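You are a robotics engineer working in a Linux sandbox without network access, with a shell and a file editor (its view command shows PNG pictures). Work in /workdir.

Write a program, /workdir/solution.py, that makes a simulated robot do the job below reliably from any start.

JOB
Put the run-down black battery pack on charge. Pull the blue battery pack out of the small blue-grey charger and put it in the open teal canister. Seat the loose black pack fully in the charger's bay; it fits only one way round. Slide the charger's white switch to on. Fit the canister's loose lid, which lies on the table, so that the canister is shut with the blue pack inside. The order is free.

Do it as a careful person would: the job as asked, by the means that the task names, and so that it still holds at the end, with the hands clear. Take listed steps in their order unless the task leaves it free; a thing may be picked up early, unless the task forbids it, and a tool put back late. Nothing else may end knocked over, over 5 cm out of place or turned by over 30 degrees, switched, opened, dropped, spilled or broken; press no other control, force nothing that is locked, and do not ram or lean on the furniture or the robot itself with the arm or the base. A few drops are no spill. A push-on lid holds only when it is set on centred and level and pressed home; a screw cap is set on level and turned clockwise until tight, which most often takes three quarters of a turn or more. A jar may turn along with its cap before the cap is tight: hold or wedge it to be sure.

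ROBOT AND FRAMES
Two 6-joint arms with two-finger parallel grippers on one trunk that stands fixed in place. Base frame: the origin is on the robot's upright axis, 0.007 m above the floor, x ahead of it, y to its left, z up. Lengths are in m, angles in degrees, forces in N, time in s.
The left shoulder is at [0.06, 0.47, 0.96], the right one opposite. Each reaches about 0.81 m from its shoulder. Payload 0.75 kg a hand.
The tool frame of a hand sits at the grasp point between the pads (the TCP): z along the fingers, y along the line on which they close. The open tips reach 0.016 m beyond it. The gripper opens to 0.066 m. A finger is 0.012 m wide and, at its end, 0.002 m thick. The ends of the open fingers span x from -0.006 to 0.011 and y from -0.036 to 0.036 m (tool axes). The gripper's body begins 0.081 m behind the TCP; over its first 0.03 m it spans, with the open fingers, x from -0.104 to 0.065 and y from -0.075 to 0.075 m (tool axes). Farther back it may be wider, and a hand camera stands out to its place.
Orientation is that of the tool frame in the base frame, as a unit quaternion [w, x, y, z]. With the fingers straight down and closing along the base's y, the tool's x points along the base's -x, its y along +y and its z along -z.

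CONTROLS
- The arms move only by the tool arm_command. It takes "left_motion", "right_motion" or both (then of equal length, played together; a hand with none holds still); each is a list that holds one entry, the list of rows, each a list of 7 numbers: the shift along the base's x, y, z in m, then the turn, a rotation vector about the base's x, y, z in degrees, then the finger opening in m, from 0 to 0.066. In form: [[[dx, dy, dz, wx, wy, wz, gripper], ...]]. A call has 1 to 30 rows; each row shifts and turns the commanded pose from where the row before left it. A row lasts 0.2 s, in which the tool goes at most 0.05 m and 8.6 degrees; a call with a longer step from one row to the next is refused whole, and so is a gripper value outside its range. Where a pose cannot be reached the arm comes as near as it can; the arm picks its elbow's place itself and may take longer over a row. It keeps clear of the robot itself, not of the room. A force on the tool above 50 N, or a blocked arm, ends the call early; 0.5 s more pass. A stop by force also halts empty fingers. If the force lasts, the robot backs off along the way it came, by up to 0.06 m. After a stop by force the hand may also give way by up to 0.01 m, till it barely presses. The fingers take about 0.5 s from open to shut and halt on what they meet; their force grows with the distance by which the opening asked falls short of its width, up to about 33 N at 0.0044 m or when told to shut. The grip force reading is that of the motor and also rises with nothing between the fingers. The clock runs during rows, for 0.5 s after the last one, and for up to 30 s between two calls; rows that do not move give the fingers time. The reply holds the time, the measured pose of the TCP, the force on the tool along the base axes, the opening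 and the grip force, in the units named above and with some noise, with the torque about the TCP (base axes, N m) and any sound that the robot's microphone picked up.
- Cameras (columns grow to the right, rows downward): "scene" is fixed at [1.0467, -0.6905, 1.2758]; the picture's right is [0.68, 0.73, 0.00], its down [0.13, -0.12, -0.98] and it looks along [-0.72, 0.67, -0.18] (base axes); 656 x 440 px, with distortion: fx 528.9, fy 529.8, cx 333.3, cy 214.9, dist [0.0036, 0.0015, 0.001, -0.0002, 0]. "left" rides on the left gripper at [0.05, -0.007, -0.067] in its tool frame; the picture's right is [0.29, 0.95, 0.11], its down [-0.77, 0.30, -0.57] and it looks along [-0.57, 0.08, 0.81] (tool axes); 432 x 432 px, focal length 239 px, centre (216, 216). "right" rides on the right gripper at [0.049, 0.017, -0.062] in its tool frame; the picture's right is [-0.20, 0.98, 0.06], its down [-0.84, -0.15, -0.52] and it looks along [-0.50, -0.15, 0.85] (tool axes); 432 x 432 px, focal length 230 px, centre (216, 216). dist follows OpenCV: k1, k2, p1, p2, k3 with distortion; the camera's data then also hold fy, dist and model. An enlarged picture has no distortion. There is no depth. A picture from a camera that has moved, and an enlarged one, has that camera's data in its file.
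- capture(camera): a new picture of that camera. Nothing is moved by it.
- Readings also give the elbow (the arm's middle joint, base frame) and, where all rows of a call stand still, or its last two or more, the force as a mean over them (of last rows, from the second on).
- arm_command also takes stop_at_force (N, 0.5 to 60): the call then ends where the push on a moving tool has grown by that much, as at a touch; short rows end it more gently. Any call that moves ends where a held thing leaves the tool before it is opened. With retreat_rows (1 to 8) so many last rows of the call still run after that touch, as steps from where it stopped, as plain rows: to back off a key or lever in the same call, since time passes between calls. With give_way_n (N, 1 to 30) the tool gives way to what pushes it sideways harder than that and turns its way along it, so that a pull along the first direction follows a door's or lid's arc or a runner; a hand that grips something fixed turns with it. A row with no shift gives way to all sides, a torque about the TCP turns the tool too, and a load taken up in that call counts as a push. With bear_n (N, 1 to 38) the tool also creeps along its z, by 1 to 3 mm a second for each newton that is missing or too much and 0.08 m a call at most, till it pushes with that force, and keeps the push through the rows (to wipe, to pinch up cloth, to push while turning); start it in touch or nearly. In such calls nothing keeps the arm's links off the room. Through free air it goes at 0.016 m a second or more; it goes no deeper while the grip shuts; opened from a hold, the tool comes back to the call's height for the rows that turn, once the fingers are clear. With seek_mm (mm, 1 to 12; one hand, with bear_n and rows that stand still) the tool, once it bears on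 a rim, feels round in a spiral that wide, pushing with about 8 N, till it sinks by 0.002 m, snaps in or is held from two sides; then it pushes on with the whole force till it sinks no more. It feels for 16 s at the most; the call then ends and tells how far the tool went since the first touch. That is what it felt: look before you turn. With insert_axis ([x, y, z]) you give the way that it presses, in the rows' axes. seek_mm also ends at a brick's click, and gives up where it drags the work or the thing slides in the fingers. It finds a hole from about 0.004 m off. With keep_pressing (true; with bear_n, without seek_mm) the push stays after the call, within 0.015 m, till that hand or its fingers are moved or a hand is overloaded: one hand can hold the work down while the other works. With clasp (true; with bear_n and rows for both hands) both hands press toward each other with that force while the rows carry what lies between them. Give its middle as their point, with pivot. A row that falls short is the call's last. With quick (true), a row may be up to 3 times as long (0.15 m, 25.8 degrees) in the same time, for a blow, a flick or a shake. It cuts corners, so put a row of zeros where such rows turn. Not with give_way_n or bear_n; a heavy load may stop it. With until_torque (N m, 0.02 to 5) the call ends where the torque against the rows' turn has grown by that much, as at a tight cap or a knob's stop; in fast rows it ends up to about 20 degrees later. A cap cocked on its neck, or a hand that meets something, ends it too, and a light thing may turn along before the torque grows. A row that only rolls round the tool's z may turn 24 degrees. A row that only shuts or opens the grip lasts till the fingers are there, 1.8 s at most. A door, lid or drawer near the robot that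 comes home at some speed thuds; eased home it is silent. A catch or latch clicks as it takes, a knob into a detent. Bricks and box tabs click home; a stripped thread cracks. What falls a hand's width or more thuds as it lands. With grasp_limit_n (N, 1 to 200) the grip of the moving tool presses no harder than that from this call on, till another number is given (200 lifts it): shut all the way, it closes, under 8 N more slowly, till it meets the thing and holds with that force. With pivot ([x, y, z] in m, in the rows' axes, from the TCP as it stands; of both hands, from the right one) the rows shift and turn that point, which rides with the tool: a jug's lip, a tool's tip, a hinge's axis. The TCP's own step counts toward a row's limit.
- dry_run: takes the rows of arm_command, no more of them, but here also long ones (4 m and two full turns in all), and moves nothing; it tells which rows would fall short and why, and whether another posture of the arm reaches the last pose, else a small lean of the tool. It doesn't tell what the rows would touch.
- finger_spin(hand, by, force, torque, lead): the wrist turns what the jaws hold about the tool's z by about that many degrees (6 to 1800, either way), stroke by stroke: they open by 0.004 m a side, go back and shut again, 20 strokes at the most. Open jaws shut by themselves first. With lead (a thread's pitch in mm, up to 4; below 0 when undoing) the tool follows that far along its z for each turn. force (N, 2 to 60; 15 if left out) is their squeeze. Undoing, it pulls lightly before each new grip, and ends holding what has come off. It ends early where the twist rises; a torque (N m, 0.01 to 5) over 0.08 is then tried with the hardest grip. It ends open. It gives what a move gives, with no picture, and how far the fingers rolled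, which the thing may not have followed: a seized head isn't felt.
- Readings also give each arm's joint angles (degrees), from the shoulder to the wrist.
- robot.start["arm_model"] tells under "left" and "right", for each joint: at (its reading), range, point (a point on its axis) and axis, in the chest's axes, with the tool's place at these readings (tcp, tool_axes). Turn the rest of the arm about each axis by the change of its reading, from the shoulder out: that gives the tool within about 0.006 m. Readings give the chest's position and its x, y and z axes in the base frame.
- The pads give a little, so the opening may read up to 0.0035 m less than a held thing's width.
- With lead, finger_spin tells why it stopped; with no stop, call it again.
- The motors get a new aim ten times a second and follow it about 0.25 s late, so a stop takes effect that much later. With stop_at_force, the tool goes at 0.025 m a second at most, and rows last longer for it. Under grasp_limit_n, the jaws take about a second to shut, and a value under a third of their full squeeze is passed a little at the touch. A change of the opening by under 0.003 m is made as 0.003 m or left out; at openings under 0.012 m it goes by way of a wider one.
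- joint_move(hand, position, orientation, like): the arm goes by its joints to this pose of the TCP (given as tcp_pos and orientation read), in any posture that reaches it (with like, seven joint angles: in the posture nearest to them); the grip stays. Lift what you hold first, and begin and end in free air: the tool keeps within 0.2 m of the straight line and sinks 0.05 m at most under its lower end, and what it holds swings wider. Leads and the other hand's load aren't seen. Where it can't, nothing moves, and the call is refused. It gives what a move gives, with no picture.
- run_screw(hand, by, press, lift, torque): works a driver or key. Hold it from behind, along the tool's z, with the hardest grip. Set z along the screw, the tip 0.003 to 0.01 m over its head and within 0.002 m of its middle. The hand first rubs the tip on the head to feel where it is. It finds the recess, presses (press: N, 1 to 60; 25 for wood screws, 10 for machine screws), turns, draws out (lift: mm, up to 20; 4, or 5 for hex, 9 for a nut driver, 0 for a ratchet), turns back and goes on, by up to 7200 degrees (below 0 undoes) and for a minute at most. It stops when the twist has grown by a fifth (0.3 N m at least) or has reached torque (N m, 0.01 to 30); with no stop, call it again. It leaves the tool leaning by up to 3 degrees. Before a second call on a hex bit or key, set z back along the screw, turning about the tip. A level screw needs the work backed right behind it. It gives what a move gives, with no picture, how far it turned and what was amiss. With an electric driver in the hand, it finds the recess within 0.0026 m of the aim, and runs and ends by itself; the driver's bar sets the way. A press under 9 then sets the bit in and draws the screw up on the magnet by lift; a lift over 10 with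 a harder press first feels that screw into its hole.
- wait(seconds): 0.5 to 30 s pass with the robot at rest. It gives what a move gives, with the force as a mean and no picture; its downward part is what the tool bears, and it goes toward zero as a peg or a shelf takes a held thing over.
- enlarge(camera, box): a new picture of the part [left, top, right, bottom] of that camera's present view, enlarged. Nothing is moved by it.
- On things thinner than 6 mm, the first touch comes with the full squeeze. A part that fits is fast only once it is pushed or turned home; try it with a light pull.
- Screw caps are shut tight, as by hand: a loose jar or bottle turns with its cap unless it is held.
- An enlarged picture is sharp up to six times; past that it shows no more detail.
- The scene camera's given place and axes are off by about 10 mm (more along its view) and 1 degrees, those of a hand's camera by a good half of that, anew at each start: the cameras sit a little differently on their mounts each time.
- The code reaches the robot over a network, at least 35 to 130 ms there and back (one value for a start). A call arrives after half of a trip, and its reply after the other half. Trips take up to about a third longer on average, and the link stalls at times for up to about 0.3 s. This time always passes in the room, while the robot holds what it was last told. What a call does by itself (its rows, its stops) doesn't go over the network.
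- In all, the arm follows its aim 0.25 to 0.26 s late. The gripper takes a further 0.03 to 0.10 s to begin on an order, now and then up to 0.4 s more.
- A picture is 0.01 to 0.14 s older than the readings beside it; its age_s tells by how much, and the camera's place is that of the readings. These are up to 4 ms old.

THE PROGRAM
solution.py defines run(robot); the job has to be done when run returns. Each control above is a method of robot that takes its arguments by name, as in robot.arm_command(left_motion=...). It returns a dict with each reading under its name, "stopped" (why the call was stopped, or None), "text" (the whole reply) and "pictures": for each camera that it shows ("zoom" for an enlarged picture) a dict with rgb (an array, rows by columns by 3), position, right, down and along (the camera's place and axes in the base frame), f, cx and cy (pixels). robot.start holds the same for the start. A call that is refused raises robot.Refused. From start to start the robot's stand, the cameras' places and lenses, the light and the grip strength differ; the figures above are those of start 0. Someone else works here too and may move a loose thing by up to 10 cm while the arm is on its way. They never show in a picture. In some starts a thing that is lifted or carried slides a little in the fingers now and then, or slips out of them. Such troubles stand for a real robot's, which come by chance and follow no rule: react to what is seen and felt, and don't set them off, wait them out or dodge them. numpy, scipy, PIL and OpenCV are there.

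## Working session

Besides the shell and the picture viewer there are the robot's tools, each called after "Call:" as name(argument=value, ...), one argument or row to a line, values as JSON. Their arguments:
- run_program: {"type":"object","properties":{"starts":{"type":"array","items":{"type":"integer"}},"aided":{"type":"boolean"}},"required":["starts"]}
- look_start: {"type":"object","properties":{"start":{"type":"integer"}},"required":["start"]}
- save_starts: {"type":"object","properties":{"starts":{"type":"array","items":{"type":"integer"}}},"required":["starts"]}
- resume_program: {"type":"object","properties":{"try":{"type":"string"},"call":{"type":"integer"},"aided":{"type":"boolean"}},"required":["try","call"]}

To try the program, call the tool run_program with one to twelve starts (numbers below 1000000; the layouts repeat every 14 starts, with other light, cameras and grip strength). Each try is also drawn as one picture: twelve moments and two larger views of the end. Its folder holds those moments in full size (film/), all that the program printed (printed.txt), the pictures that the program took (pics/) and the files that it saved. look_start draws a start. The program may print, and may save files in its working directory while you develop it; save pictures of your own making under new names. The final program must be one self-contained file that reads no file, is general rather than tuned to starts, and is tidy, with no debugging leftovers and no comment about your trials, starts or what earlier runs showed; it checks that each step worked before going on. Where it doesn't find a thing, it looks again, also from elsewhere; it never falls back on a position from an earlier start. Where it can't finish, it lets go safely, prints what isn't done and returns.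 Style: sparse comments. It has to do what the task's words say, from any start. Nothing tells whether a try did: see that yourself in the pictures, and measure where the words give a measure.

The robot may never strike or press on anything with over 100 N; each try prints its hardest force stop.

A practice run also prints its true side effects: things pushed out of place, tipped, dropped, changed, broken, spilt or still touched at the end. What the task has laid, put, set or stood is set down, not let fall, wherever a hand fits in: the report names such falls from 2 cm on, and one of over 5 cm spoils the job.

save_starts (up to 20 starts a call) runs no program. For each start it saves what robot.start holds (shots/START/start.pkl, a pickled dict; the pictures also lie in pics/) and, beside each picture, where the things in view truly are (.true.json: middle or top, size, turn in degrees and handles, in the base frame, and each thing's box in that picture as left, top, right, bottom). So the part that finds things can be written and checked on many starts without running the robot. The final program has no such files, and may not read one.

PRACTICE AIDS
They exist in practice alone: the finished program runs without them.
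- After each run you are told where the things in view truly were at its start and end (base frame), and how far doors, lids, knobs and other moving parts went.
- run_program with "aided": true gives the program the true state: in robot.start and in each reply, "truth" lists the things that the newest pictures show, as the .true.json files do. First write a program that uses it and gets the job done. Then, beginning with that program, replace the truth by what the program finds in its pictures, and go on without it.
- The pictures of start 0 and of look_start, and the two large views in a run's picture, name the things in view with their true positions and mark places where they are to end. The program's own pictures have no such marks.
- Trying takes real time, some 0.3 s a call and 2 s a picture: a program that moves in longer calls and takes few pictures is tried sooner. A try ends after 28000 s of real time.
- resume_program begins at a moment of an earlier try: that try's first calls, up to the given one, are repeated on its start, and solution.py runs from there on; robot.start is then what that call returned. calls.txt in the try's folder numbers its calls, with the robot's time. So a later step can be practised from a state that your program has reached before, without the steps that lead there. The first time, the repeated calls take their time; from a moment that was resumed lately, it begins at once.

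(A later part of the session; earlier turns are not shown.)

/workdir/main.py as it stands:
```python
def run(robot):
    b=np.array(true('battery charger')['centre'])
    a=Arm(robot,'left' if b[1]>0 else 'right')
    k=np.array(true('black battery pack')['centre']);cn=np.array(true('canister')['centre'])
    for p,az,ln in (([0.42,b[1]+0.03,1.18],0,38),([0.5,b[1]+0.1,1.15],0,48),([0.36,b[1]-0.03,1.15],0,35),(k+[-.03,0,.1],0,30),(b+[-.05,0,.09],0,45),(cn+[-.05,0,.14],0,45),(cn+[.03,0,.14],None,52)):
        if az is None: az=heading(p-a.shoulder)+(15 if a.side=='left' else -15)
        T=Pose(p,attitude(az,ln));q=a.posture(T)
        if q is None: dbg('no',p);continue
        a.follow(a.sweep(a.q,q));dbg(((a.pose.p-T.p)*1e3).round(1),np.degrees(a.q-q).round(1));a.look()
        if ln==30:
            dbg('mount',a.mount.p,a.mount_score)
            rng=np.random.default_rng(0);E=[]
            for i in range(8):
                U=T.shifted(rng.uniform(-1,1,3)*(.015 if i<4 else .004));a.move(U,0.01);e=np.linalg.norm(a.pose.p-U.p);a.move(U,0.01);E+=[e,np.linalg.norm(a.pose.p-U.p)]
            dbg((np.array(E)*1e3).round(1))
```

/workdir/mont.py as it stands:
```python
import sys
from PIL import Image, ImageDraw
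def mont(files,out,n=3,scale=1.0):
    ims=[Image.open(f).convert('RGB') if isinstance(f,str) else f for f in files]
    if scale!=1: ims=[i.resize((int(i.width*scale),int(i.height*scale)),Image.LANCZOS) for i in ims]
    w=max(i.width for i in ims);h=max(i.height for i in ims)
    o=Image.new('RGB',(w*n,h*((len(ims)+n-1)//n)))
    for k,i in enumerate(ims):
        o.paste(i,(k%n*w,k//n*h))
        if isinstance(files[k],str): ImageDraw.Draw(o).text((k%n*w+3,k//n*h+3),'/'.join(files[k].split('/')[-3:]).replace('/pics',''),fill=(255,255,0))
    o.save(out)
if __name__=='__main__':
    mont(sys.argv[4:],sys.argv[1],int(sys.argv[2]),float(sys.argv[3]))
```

```bash
cd /workdir && ls && wc -l src/*.py main.py dev.py tools.py
```

```text
an1.py
dev.py
kin.py
lib0.py
lst.py
main.py
mont.py
pics
pp.sh
runs
shots
solution.py
src
start0
t1.py
t2.py
t3.py
tools.py
   81 src/10_base.py
  261 src/20_fit.py
  228 src/30_hand.py
   15 main.py
   38 dev.py
   22 tools.py
  645 total
```

```bash
cd /workdir && cat src/10_base.py src/20_fit.py
```

```text
"""Swaps the pack in the charger, switches the charger on and shuts the old pack in the canister."""
import copy
import itertools

import cv2
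import numpy as np
from scipy.spatial.transform import Rotation

X, Y, Z = np.eye(3)
OPEN = 0.066
TIP = 0.016


class Trouble(Exception):
    """A step did not work."""


def unit(v):
    return v / (np.linalg.norm(v, axis=-1, keepdims=True) + 1e-12)


def turn(vector):
    return Rotation.from_rotvec(vector).as_matrix()


def about(axis, degrees):
    return turn(np.radians(degrees) * np.asarray(axis))


def rotvec(R):
    return Rotation.from_matrix(R).as_rotvec()


def swing(a, b):
    """The smallest rotation that takes direction a to direction b."""
    axis = np.cross(a, b)
    return turn(unit(axis) * np.arctan2(np.linalg.norm(axis), a @ b))


def wrap(degrees, period=360):
    return (degrees + period / 2) % period - period / 2


def heading(v):
    return np.degrees(np.arctan2(v[1], v[0]))


def angle(a, b):
    return np.degrees(np.arccos(np.clip(unit(a) @ unit(b), -1, 1)))


class Pose:
    """A frame; calling it maps its own points to those of its parent."""

    def __init__(self, p=(0, 0, 0), R=np.eye(3)):
        self.p, self.R = np.array(p, float), np.array(R, float)

    def __call__(self, points):
        return np.asarray(points) @ self.R.T + self.p

    def __matmul__(self, other):
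        return Pose(self(other.p), self.R @ other.R)

    def inv(self):
        return Pose(-self.R.T @ self.p, self.R.T)

    def shifted(self, d):
        return Pose(self.p + d, self.R)

    def turned(self, R, centre):
        return Pose(centre + R @ (self.p - centre), R @ self.R)

    @property
    def yaw(self):
        return heading(self.R[:, 1]) - 90

    @property
    def tilt(self):
        return angle(self.R[:, 2], Z)


# ---------------------------------------------------------------- pictures and edge fitting

class View:
    """A picture with its pinhole camera."""

    def __init__(self, picture):
        rgb = np.ascontiguousarray(picture["rgb"], dtype=np.uint8)
        self.f, self.c = picture["f"], np.array([picture["cx"], picture["cy"]]) - 0.5
        if "dist" in picture:
            K = np.array([[self.f, 0, self.c[0]], [0, picture.get("fy", self.f), self.c[1]], [0, 0, 1]])
            flat = K.copy()
            flat[1, 1] = self.f
            rgb = cv2.undistort(rgb, K, np.array(picture["dist"], float), None, flat)
        axes = np.column_stack([picture[k] for k in ("right", "down", "along")])
        self.pose = Pose(picture["position"], Rotation.from_matrix(axes).as_matrix())
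        self.rgb = rgb
        self.tone = cv2.GaussianBlur(np.sqrt(rgb.astype(np.float32) + 20) * 20, (0, 0), 0.7)
        self.hidden = np.zeros(rgb.shape[:2], np.uint8)

    def project(self, points):
        q = (np.asarray(points) - self.pose.p) @ self.pose.R
        return q[..., :2] / np.maximum(q[..., 2:], 1e-3) * self.f + self.c

    def rays(self, uv):
        q = (np.asarray(uv, float) - self.c) / self.f
        return np.concatenate([q, np.ones_like(q[..., :1])], -1) @ self.pose.R.T

    def at_height(self, uv, z):
        d = self.rays(uv)
        return self.pose.p + d * (z - self.pose.p[2]) / np.minimum(d[..., 2:], -1e-3)

    def shows(self, uv, border=3):
        h, w = self.hidden.shape
        u, v = np.clip(uv[..., 0], -1, w).astype(int), np.clip(uv[..., 1], -1, h).astype(int)
        inside = (u >= border) & (u < w - border) & (v >= border) & (v < h - border)
        return inside & (self.hidden[np.clip(v, 0, h - 1), np.clip(u, 0, w - 1)] == 0)

    def outline(self, points, margin=0):
        mask = np.zeros_like(self.hidden)
        hull = cv2.convexHull(np.clip(self.project(points), -9000, 9000).round().astype(np.int32))
        cv2.fillConvexPoly(mask, hull, 1)
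        if margin:
            cv2.polylines(mask, [hull], True, 1, 2 * margin)
        return mask


def sample(image, uv):
    flat = uv.reshape(-1, 2).astype(np.float32)
    grid = np.zeros((-(-len(flat) // 512) * 512, 2), np.float32)
    grid[:len(flat)] = np.clip(flat, -9000, 9000)
    out = cv2.remap(image, grid.reshape(-1, 512, 2), None, cv2.INTER_LINEAR, borderMode=cv2.BORDER_REPLICATE)
    return out.reshape(len(grid), -1)[:len(flat)].reshape(uv.shape[:-1] + image.shape[2:])


def edge_rows(points, tangents, weight):
    """Edges are rows of point, tangent and weight."""
    return np.column_stack([points, np.broadcast_to(tangents, points.shape), np.broadcast_to(weight, len(points))])


def line(a, b, n):
    return a + np.outer((np.arange(n) + 0.5) / n, np.subtract(b, a))


class Box:
    """A box with rounded edges."""

    def __init__(self, low, high, radius, weight=1.0, crease=0.3, foot=0.5):
        self.mid, self.half = np.add(low, high) / 2, np.subtract(high, low) / 2
        self.radius, self.weight, self.crease, self.foot = radius, weight, crease, foot

    def corners(self):
        return self.mid + self.half * np.array(list(itertools.product((-1, 1), repeat=3)))

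    def edges(self, eye):
        rows, core, axes = [], self.half - self.radius, np.eye(3)
        for k, si, sj in itertools.product(range(3), (-1, 1), (-1, 1)):
            i, j = (k + 1) % 3, (k + 2) % 3
            ni, nj = si * axes[i], sj * axes[j]
            centre = self.mid + ni * core[i] + nj * core[j]
            reach = np.linalg.norm(eye - centre)
            facing = sorted(((eye - centre) @ n - self.radius) / reach for n in (ni, nj))
            if facing[1] <= 0 or 0 < facing[0] < 0.12:
                continue
            if facing[0] > 0:
                out, weight = unit(ni + nj), self.crease
            else:
                out = unit(np.cross(axes[k], eye - centre))
                out, weight = out * np.sign(out @ (ni + nj)), self.foot if (ni + nj)[2] < 0 else 1.0
            span = axes[k] * (core[k] - 0.0005)
            count = int(np.clip(core[k] / 0.0012, 4, 24))
            rows.append(edge_rows(line(centre - span, centre + span, count) + out * self.radius,
                                  axes[k], weight * self.weight))
        return np.vstack(rows) if rows else np.zeros((0, 7))

    def hides(self, eye, points):
        d = points - eye + 1e-9
        half = self.half + 0.0004
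        a, b = (self.mid - half - eye) / d, (self.mid + half - eye) / d
        enter, leave = np.minimum(a, b).max(1), np.maximum(a, b).min(1)
        return (enter < leave) & (enter < 0.985)


class Round:
    """An upright convex solid of revolution, given as (radius, height) pairs and seen from above."""

    def __init__(self, profile, weight=1.0, count=72):
        self.r, self.z = np.array(profile).T
        phi = np.linspace(0, 2 * np.pi, count, endpoint=False)
        self.out, self.weight = np.column_stack([np.cos(phi), np.sin(phi), 0 * phi]), weight

    def ring(self, r, z):
        return self.out * np.reshape(r, (-1, 1)) + Z * np.reshape(z, (-1, 1))

    def corners(self):
        return np.vstack([self.ring(r, z) for r, z in zip(self.r, self.z)])

    def edges(self, eye):
        k = np.argmax(np.arctan2(self.r - (self.out @ eye)[:, None], eye[2] - self.z), 1)
        return edge_rows(self.ring(self.r[k], self.z[k]), np.cross(Z, self.out), self.weight)

    def hides(self, eye, points):
        t = (self.z[:, None] - eye[2]) / (points[:, 2] - eye[2] + 1e-9)
        crossing = eye[:2] + t[..., None] * (points - eye)[:, :2]
        return ((t > 0) & (t < 0.985) & (np.linalg.norm(crossing, axis=2) < self.r[:, None] + 0.001)).any(0)


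class Tube(Round):
    """An open cylinder: its rim, and the foot and flanks where they show."""

    def edges(self, eye):
        r, height, away = self.r[-1], self.z[-1], np.linalg.norm(eye[:2])
        tangents = np.cross(Z, self.out)
        rows = [edge_rows(self.ring(r, height), tangents, 1.0),
                edge_rows(self.ring(r, 0.002), tangents, 1.0)[self.out @ eye > r + 0.01]]
        if away > r + 0.02:
            for side in (-1, 1):
                foot = about(Z, heading(eye) + side * np.degrees(np.arccos(r / away))) @ X * r
                rows.append(edge_rows(line(foot + 0.005 * Z, foot + 0.85 * height * Z, 20), Z, 1.0))
        return np.vstack(rows)


class Model:
    """A rigid thing made of parts that hide each other."""

    def __init__(self, *parts):
        self.parts = parts

    def corners(self):
        return np.vstack([part.corners() for part in self.parts])

    def edges(self, eye):
        rows = []
        for part in self.parts:
            e = part.edges(eye)
            for other in self.parts:
                if other is not part and len(e):
                    e = e[~other.hides(eye, e[:, :3])]
            rows.append(e[e[:, 6] > 0])
        return np.vstack(rows)


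def match_edges(view, model, pose, reach):
    """For each visible model edge point: its place, its normal in the picture, the offset to the seen edge, weights."""
    e = model.edges(pose.inv()(view.pose.p))
    e = e[view.shows(view.project(pose(e[:, :3])))]
    if not len(e):
        return np.zeros((0, 3)), np.zeros((0, 2)), np.zeros(0), np.zeros(0), np.zeros(0)
    points = pose(e[:, :3])
    uv = view.project(points)
    along = unit(view.project(pose(e[:, :3] + 1e-4 * e[:, 3:6])) - uv)
    normal = along[:, ::-1] * [1, -1]
    steps = np.arange(-reach - 1, reach + 1.01, 0.5)
    grid = uv[:, None] + steps[:, None] * normal[:, None]
    profile = np.mean([sample(view.tone, grid + k * along[:, None]) for k in (-2, -1, 0, 1, 2)], 0)
    slope = np.linalg.norm(profile[:, 2:] - profile[:, :-2], axis=2)
    left, mid, right = slope[:, :-2], slope[:, 1:-1], slope[:, 2:]
    steps = steps[2:-2]
    peaks = np.where((mid >= left) & (mid > right), mid, 0)
    best = np.arange(len(e)), np.argmax(np.sqrt(peaks) * np.exp(-0.7 * (steps / reach) ** 2), 1)
    bend = np.minimum(left[best] - 2 * mid[best] + right[best], -1e-6)
    offset = steps[best[1]] + np.clip(0.25 * (left[best] - right[best]) / bend, -0.25, 0.25)
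    return points, normal, offset, e[:, 6], np.clip((peaks[best] - 1.5) / 5, 0, 1)


def fit(views, model, start, slack, reaches=(6, 4, 3, 2, 2, 1.5)):
    """Moves the model onto the pictures' edges.

    slack: how far the start may be off, in m along and in degrees about the base axes.
    The result carries `score`, the share of the visible edges that were found, their `count`,
    and the covariance `spread`.
    """
    views = views if isinstance(views, list) else [views]
    prior = np.diag(1 / np.r_[slack[:3], np.radians(slack[3:])] ** 2)
    pose = Pose(start.p, start.R)
    for reach in reaches:
        rows = []
        for view in views:
            points, normal, offset, weight, strength = match_edges(view, model, pose, reach)
            q = (points - view.pose.p) @ view.pose.R
            inward = -(normal * q[:, :2]).sum(1) / q[:, 2]
            g = (np.column_stack([normal, inward]) * view.f / q[:, 2:]) @ view.pose.R.T
            rows.append(np.column_stack([g, np.cross(points - pose.p, g), offset, weight * strength]))
        rows = np.vstack(rows)
        J, offset, weight = rows[:, :6], rows[:, 6], rows[:, 7]
        drift = np.r_[pose.p - start.p, rotvec(pose.R @ start.R.T)]
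        step = np.zeros(6)
        for scale in reach * np.array([1, 0.6, 0.4, 0.3, 0.3]):
            w = weight / (1 + ((offset - J @ step) / scale) ** 2) ** 2 / reach ** 2
            spread = np.linalg.inv(J.T @ (J * w[:, None]) + prior)
            step = spread @ (J.T @ (w * offset) - prior @ drift)
        pose = Pose(pose.p + step[:3], turn(step[3:]) @ pose.R)
    found = total = 0
    for view in views:
        _, _, offset, weight, strength = match_edges(view, model, pose, 2.5)
        found += (weight * strength * np.exp(-0.5 * offset ** 2)).sum()
        total += weight.sum()
    pose.score, pose.count, pose.spread = found / max(total, 1), total, spread
    return pose


def edge_field(tone):
    """Saturated edge strength as a vector at twice the gradient's angle."""
    dx, dy = (cv2.Sobel(tone, cv2.CV_32F, *order) / 8 for order in ((1, 0), (0, 1)))
    energy = (dx * dx + dy * dy).sum(2)
    return np.dstack([(dx * dx - dy * dy).sum(2), 2 * (dx * dy).sum(2)]) / (energy + 60)[..., None]


def search(view, model, centre, level, radius, yaws, keep=3):
    """Likely level poses of a model round `centre`, from a template of its edges `level` above its origin."""
    z = centre[2] + level
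    height = view.pose.p[2] - z
    if height < 0.02:
        return []
    cell = max(1.5 * np.linalg.norm(view.pose.p - [centre[0], centre[1], z]) / view.f, radius / 170)
    templates = []
    for yaw in yaws:
        pose = Pose(centre, about(Z, yaw))
        e = model.edges(pose.inv()(view.pose.p))
        e = e[np.abs(e[:, 2] - level) < max(0.003, 2 * cell * height / radius)]
        a, b = (view.at_height(view.project(pose(e[:, :3] + k * e[:, 3:6])), z) for k in (0, 1e-4))
        templates.append(((a - centre)[:, :2] / cell, 2 * np.arctan2((a - b)[:, 0], (b - a)[:, 1]), e[:, 6]))
    arm = int(min(max(np.abs(t[0]).max(initial=1) for t in templates), 250)) + 2
    reach = int(radius / cell) + 1
    axis = np.arange(-arm - reach, arm + reach + 1) * cell
    gx, gy = np.meshgrid(axis + centre[0], axis + centre[1])
    uv = view.project(np.dstack([gx, gy, np.full_like(gx, z)]))
    field = edge_field(sample(view.tone, uv)) * view.shows(uv)[..., None]
    scores = []
    for spots, phase, weight in templates:
        kernel = np.zeros((2 * arm + 1, 2 * arm + 1, 2), np.float32)
        u, v = np.clip(spots.round().astype(int) + arm, 0, 2 * arm).T
        np.add.at(kernel, (v, u), np.column_stack([np.cos(phase), np.sin(phase)]) * weight[:, None])
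        scores.append(cv2.matchTemplate(field.astype(np.float32), kernel, cv2.TM_CCORR) / max(weight.sum(), 1))
    best, which, found = np.max(scores, 0), np.argmax(scores, 0), []
    while len(found) < keep and best.max() > 0.12:
        v, u = np.unravel_index(best.argmax(), best.shape)
        found.append(Pose(centre + np.array([u - reach, v - reach, 0]) * cell, about(Z, yaws[which[v, u]])))
        cv2.circle(best, (int(u), int(v)), int(np.clip(radius / 6, 0.003, 0.012) / cell) + 1, 0, -1)
    return found
```

```bash
cd /workdir && cat src/30_hand.py main.py dev.py tools.py
```

```text
# ---------------------------------------------------------------- the arms

class Fingers:
    """The fingers' edges and volume in the tool frame."""

    # start (x, y from the pad, distance from the tip), direction, length
    LINES = [((0.0065, 0, 0), (0.208, 0.08, 1), 0.04), ((-0.0036, 0, 0), (-0.321, 0.08, 1), 0.05),
             ((0.0065, 0.0017, 0), (0.208, 0.415, 1), 0.033), ((-0.0036, 0, 0), (1, 0, 0), 0.01),
             ((0.0007, 0.0015, 0.0184), (0.214, 0.08, 1), 0.025), ((0.0007, 0.0015, 0.0184), (-0.33, 0.08, 1), 0.03)]
    # distance from the tip, x from and to, y from and to
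    SECTIONS = [(0, -0.0036, 0.0065, 0, 0.002), (0.045, -0.018, 0.016, 0.0036, 0.02), (0.065, -0.025, 0.029, 0.005, 0.026)]

    def __init__(self, opening):
        self.tip = np.array([0, opening / 2, -TIP])

    def edges(self, eye):
        rows = []
        for side, (start, way, length) in itertools.product((-1, 1), self.LINES):
            a, d = (self.tip + start) * [1, side, -1], np.multiply(way, [1, side, -1])
            rows.append(edge_rows(line(a + 0.001 * d, a + (length - 0.001) * d, 20 if length > 0.02 else 8), unit(d), 1.0))
        return np.vstack(rows)

    def pieces(self):
        for side, pair in itertools.product((-1, 1), zip(self.SECTIONS, self.SECTIONS[1:])):
            yield (self.tip + [(x, y, s[0]) for s in pair for x in s[1:3] for y in s[3:]]) * [1, side, -1]


def locate_fingers(views, opening):
    """Where the fingers truly are in the tool frame as it is read; the views are given in that frame."""
    fingers = Fingers(opening)
    e = fingers.edges(None)[::3]
    field = cv2.GaussianBlur(sum(edge_field(view.tone) for view in views), (0, 0), 2)
    axis = np.arange(-0.012, 0.0121, 0.001)
    shifts = np.array(list(itertools.product(axis, axis, 1.5 * axis))) @ views[0].pose.R.T
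    d = views[0].project(e[:, :3] + 1e-4 * e[:, 3:6]) - views[0].project(e[:, :3])
    phase = 2 * np.arctan2(-d[:, 0], d[:, 1])
    seen = sample(field, views[0].project(shifts[:, None] + e[:, :3]))
    score = seen[..., 0] @ np.cos(phase) + seen[..., 1] @ np.sin(phase)
    fits = []
    for _ in range(4):
        shift = shifts[score.argmax()]
        fits.append(fit(views, fingers, Pose(shift), [0.005] * 3 + [0.5] * 3))
        score[np.linalg.norm(shifts - shift, axis=1) < 0.003] = -1
    return max(fits, key=lambda f: f.score)


def attitude(azimuth, lean, bank=0):
    """Fingers pointing down and out toward `azimuth`, the camera on their upper side."""
    return about(Z, azimuth) @ about(X, bank) @ about(Y, -lean) @ np.diag([1.0, -1, -1])


class Arm:
    FRICTION = np.radians([0.18, 1.1, 0.48, 0.2, 0.12, 0.15])  # lead of the command that a joint needs to move
    STIFFNESS = np.array([100, 265, 227, 25, 37, 10])  # N m / rad
    LEAST_BEND = np.radians(22)

    def __init__(self, robot, side):
        self.robot, self.side = robot, side
        model = robot.start["arm_model"][side]
        chest = Pose(robot.start["chest position"], np.transpose(robot.start["chest axes"]))
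        self.joints = [i for i, (low, high) in enumerate(model["range"]) if high > low]
        self.zero = np.radians(model["at"])[self.joints]
        self.limits = np.radians(model["range"])[self.joints] + np.radians([4, -4])
        self.limits[2, 0] = self.LEAST_BEND
        self.points = chest(model["point"])[self.joints]
        self.axes = unit(np.array(model["axis"])[self.joints]) @ chest.R.T
        self.skews = np.array([np.cross(np.eye(3), axis) for axis in self.axes])
        self.tool = chest @ Pose(model["tcp"], Rotation.from_matrix(np.transpose(model["tool_axes"])).as_matrix())
        self.shoulder = self.points[1]
        self.lead = np.zeros(6)
        self.asked = OPEN
        self.offsets, self.doubt = np.zeros(6), np.diag(np.radians([0.1, 1, 1, 2, 2, 2]) ** 2)
        self.mount = None
        self.heard = []
        self.take(robot.start)
        self.home = self.q
        self.finger_views = [self.in_tool_frame(robot.start["pictures"][side])]

    def take(self, reply):
        w, x, y, z = reply[f"{self.side}_orientation"]
        self.read = Pose(reply[f"{self.side}_tcp_pos"], Rotation.from_quat([x, y, z, w]).as_matrix())
        self.q = self.solve(self.read, np.radians(reply[f"{self.side}_joint angles"])[self.joints], true=False)
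        self.force = np.array(reply[f"{self.side}_contact_force"])
        self.opening = reply[f"{self.side}_opening"]
        self.heard += [text for text in reply["text"].split("\n") if text.startswith("heard")]

    def has_heard(self, sound):
        return any(sound in text for text in self.heard)

    def chain(self, q, true=True):
        """The tool's pose, its Jacobian and the joints' places. A true pose includes the learnt tilt error."""
        R, t, axes, points = np.eye(3), np.zeros(3), [], []
        for axis, point, K, a in zip(self.axes, self.points, self.skews, q - self.zero):
            axes.append(R @ axis)
            points.append(R @ point + t)
            R = R @ (np.eye(3) + np.sin(a) * K + (1 - np.cos(a)) * K @ K)
            t = points[-1] - R @ point
        tool, axes, points = Pose(t, R) @ self.tool, np.array(axes), np.array(points)
        if true:
            tool.R = turn(self.offsets @ axes) @ tool.R
        return tool, np.hstack([np.cross(axes, tool.p - points), axes]).T, points

    @property
    def pose(self):
        return self.chain(self.q)[0]

    def solve(self, target, q, true=True):
        q = q.copy()
        for _ in range(30):
            tool, J, _ = self.chain(q, true)
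            error = np.r_[target.p - tool.p, rotvec(target.R @ tool.R.T)]
            if np.abs(error).max() < 1e-5:
                break
            step = np.linalg.solve(J.T @ J + 1e-5 * np.eye(6), J.T @ error)
            q += step * min(1, 0.4 / np.abs(step).max())
            q[2] = max(q[2], 0.1)
        return q

    def posture(self, target):
        """Joint angles for a pose, with the elbow up and the wrist bent down, or None."""
        wrist = target.p - target.R[:, 2] * np.linalg.norm(self.tool.p - self.points[4])
        bearing = heading(wrist - self.shoulder) - heading(self.points[4] - self.shoulder)
        seed = np.r_[self.zero[0] + np.radians(bearing) * self.axes[0, 2], np.radians([20, 70, 0, 70, 0])]
        tool, J, _ = self.chain(seed)
        rest = target.R @ (swing(tool.R[:, 2], target.R[:, 2]) @ tool.R).T
        seed[5] = rotvec(rest) @ target.R[:, 2] * np.sign(J[3:, 5] @ tool.R[:, 2])
        q = self.solve(target, seed)
        q[5] = np.radians(wrap(np.degrees(q[5])))
        return q if self.allows(q) and np.linalg.norm(self.chain(q)[0].p - target.p) < 0.001 else None

    def allows(self, q, grace=0.0):
        return bool(np.all((q > self.limits[:, 0] - grace) & (q < self.limits[:, 1] + grace)))

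    def straight(self, target, step, q=None):
        q = self.q if q is None else q
        start = self.chain(q)[0]
        shift, spin = target.p - start.p, rotvec(target.R @ start.R.T)
        n = int(max(np.linalg.norm(shift) / step, np.linalg.norm(spin) / min(0.1, step * 12))) + 1
        path = []
        for s in np.arange(1, n + 1) / n:
            q = self.solve(Pose(start.p + s * shift, turn(s * spin) @ start.R), q)
            path.append(q)
        return path

    def sweep(self, a, b):
        """A path on which all joints turn evenly."""
        n = int(np.max(np.abs(b - a) / np.radians([3.5, 4, 5, 7, 7, 7.5]))) + 1
        return [a + (b - a) * s for s in np.arange(1, n + 1) / n]

    def command(self, aims, openings, rest=1):
        """Takes the commanded pose through joint aims, the first of which stands for where it is now."""
        aims = np.array(aims)
        aims[:, 2] = np.maximum(aims[:, 2], np.radians(16))
        poses, rows = [self.chain(q, true=False)[0] for q in aims], []
        for a, b, opening in zip(poses, poses[1:], openings):
            shift, spin = b.p - a.p, np.degrees(rotvec(b.R @ a.R.T))
            n = int(max(np.linalg.norm(shift) / 0.048, np.linalg.norm(spin) / 8.3)) + 1
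            rows += [np.r_[shift / n, spin / n, opening].tolist()] * n
        self.asked = float(openings[-1])
        rows += [[0.0] * 6 + [self.asked]] * rest
        for i in range(0, len(rows), 30):
            reply = self.robot.arm_command(**{f"{self.side}_motion": [rows[i:i + 30]]})
            self.take(reply)
            if reply["stopped"] or "out of reach" in reply["text"]:
                self.lead = np.zeros(6)
                return False
        self.lead = aims[-1] - self.q
        return True

    def follow(self, path, opening=None, push=None, rest=1):
        """Runs a joint path, leading each joint by its friction, and by its give under the force `push`."""
        start, lead, turned = self.q, np.clip(self.lead, -self.FRICTION, self.FRICTION), self.q
        aims = [self.q + self.lead]
        for q in path:
            moving = np.abs(q - turned) > np.radians(0.04)
            lead = np.where(moving, np.sign(q - turned) * self.FRICTION, lead)
            turned = np.where(moving, q, turned)
            give = 0 if push is None else self.chain(q)[1][:3].T @ push / self.STIFFNESS
            aims.append(q + lead + give)
        openings = np.linspace(self.asked, self.asked if opening is None else opening, len(path) + 1)[1:]
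        done = self.command(aims, openings, rest)
        if done and push is None:
            slid = np.abs(self.q - start) > np.radians(0.2)
            near = np.abs(self.q - path[-1]) < np.radians(1.5)
            self.lead = np.where(slid & near, lead, self.lead)
        return done

    def move(self, target, step=0.02, **how):
        return self.follow(self.straight(target, step), **how)

    def settle(self, target, within=0.001, step=0.01):
        for _ in range(4):
            self.move(target, step)
            if np.linalg.norm(self.pose.p - target.p) < within and np.linalg.norm(rotvec(target.R @ self.pose.R.T)) < 0.012:
                break

    def grip(self, opening):
        self.command([self.q + self.lead] * 2, [opening])

    def in_tool_frame(self, picture):
        view = View(picture)
        view.pose = self.read.inv() @ view.pose
        return view

    def look(self):
        view = self.in_tool_frame(self.robot.capture(camera=self.side)["pictures"][self.side])
        if self.opening > OPEN - 0.001 and (len(self.finger_views) < 4 or self.mount_score < 0.6):
            self.finger_views.append(copy.copy(view))
            fingers = locate_fingers(self.finger_views[-4:], self.opening)
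            self.mount, self.mount_score = fingers.inv(), fingers.score
        view.on_tool = view.pose = self.mount @ view.pose
        view.hidden = np.max([view.outline(piece, 4) for piece in Fingers(self.opening).pieces()], 0)
        view.pose = self.pose @ view.on_tool
        return view

    def level(self, view, thing):
        """Learns the hand's tilt error from a thing known to stand level, and corrects the view and the thing."""
        before = self.pose
        A = self.chain(self.q)[1][3:5]
        noise = thing.spread[3:5, 3:5] + np.radians(0.25) ** 2 * np.eye(2)
        self.doubt += np.diag(np.radians([0, 0.15, 0.15, 0.15, 0.15, 0.1]) ** 2)
        gain = self.doubt @ A.T @ np.linalg.inv(A @ self.doubt @ A.T + noise)
        self.offsets += gain @ rotvec(swing(thing.R[:, 2], Z))[:2]
        self.doubt -= gain @ A @ self.doubt
        view.pose = self.pose @ view.on_tool
        return self.pose @ before.inv() @ thing


def run(robot):
    b=np.array(true('battery charger')['centre'])
    a=Arm(robot,'left' if b[1]>0 else 'right')
    k=np.array(true('black battery pack')['centre']);cn=np.array(true('canister')['centre'])
    for p,az,ln in (([0.42,b[1]+0.03,1.18],0,38),([0.5,b[1]+0.1,1.15],0,48),([0.36,b[1]-0.03,1.15],0,35),(k+[-.03,0,.1],0,30),(b+[-.05,0,.09],0,45),(cn+[-.05,0,.14],0,45),(cn+[.03,0,.14],None,52)):
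        if az is None: az=heading(p-a.shoulder)+(15 if a.side=='left' else -15)
        T=Pose(p,attitude(az,ln));q=a.posture(T)
        if q is None: dbg('no',p);continue
        a.follow(a.sweep(a.q,q));dbg(((a.pose.p-T.p)*1e3).round(1),np.degrees(a.q-q).round(1));a.look()
        if ln==30:
            dbg('mount',a.mount.p,a.mount_score)
            rng=np.random.default_rng(0);E=[]
            for i in range(8):
                U=T.shifted(rng.uniform(-1,1,3)*(.015 if i<4 else .004));a.move(U,0.01);e=np.linalg.norm(a.pose.p-U.p);a.move(U,0.01);E+=[e,np.linalg.norm(a.pose.p-U.p)]
            dbg((np.array(E)*1e3).round(1))


# ---- development hooks
import pickle as _pk, time as _time
np.set_printoptions(precision=4, suppress=True, linewidth=200)
_LOG = []; _ST = {'truth': {}, 't': 0}
def dbg(*a): print(f"[{_ST['t']:.0f}|{_ST.get('n',0)}]", *a)
def true(name): return _ST['truth'].get(name)
def tshow(*names):
    for n in names:
        t = true(n)
        if t: dbg('  TRUE', n, t['centre'], t.get('yaw'), t.get('tilt'), t.get('now', ''))
class _R:
    def __init__(s, r): s.r = r; s.start = r.start; s.Refused = r.Refused; s.note(r.start)
    def note(s, x):
        for t in x.get('truth') or []: _ST['truth'][t['name']] = t
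        _ST['t'] = x.get('t', _ST['t'])
    def __getattr__(s, k):
        def f(**kw):
            x = getattr(s.r, k)(**kw); _ST['n'] = _ST.get('n', 0) + 1; s.note(x)
            if k not in ('capture', 'enlarge'):
                extra = [l for l in x['text'].split('\n') if not l.startswith(('left_', 'right_', 'chest', 't:')) and 'joints allow' not in l]
                if extra or x['stopped']: dbg('  !!', x['stopped'], extra)
            else: _ST['pic'] = list(x['pictures'].values())[0]
            return x
        return f
_look = Arm.look
def _look2(s):
    v = _look(s); v.id = len(_LOG)
    _LOG.append(dict(pic=_ST['pic'], side=s.side, q=s.q, read=(s.read.p, s.read.R), tool=(s.pose.p, s.pose.R), cam=(v.pose.p, v.pose.R), opening=s.opening, truth=list(_ST['truth'].values()), t=_ST['t'], n=_ST['n'], fits=[]))
    return v
Arm.look = _look2
_run = run
def run(robot):
    t0 = _time.process_time()
    try: _run(_R(robot))
    finally:
        _pk.dump(_LOG, open('log.pkl', 'wb')); dbg('cpu', round(_time.process_time() - t0, 1), 'pics', len(_LOG)); print('\n' * 40 + ' ' * 3000 + '.')
import glob,pickle,json,sys,os
exec(''.join(open(f).read() for f in sorted(glob.glob('/workdir/src/*.py'))))
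from PIL import Image
from mont import mont
np.set_printoptions(precision=4,suppress=True,linewidth=200)
def loadpic(f):
    p=json.load(open(f.replace('.png','.json')));p['rgb']=np.array(Image.open(f).convert('RGB'));return p
def draw(view,items,k=2,crop=None,text=None):
    im=cv2.resize(view.rgb,None,fx=k,fy=k,interpolation=cv2.INTER_CUBIC);allp=[]
    for n,(m,p) in enumerate(items):
        if p is None: continue
        e=m.edges(p.inv()(view.pose.p));uv=view.project(p(e[:,:3]));ok=view.shows(uv)
        for u,o in zip(uv,ok):
            if np.abs(u).max()<3000: cv2.circle(im,tuple(int(round(x)) for x in (u+0.5)*k-0.5),1 if k>1 else 0,[(255,0,0),(255,255,0),(255,0,255),(0,255,0)][n%4] if o else (0,0,255),-1)
        allp+=list(uv[ok])
    if crop and allp:
        c=((np.min(allp,0)+np.max(allp,0))/2*k).astype(int);x=int(np.clip(c[0]-crop//2,0,max(0,im.shape[1]-crop)));y=int(np.clip(c[1]-crop//2,0,max(0,im.shape[0]-crop)));im=np.ascontiguousarray(im[y:y+crop,x:x+crop])
    if text: cv2.putText(im,text,(3,14),0,0.45,(255,255,0),1)
    return Image.fromarray(im)
def tpose(truth,name,mid=False):
    for t in truth or []:
        if t['name']==name: return Pose([t['centre'][0],t['centre'][1],t['centre'][2] if mid else t['foot_top_z'][0]],about(Z,t['yaw']+90))
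```

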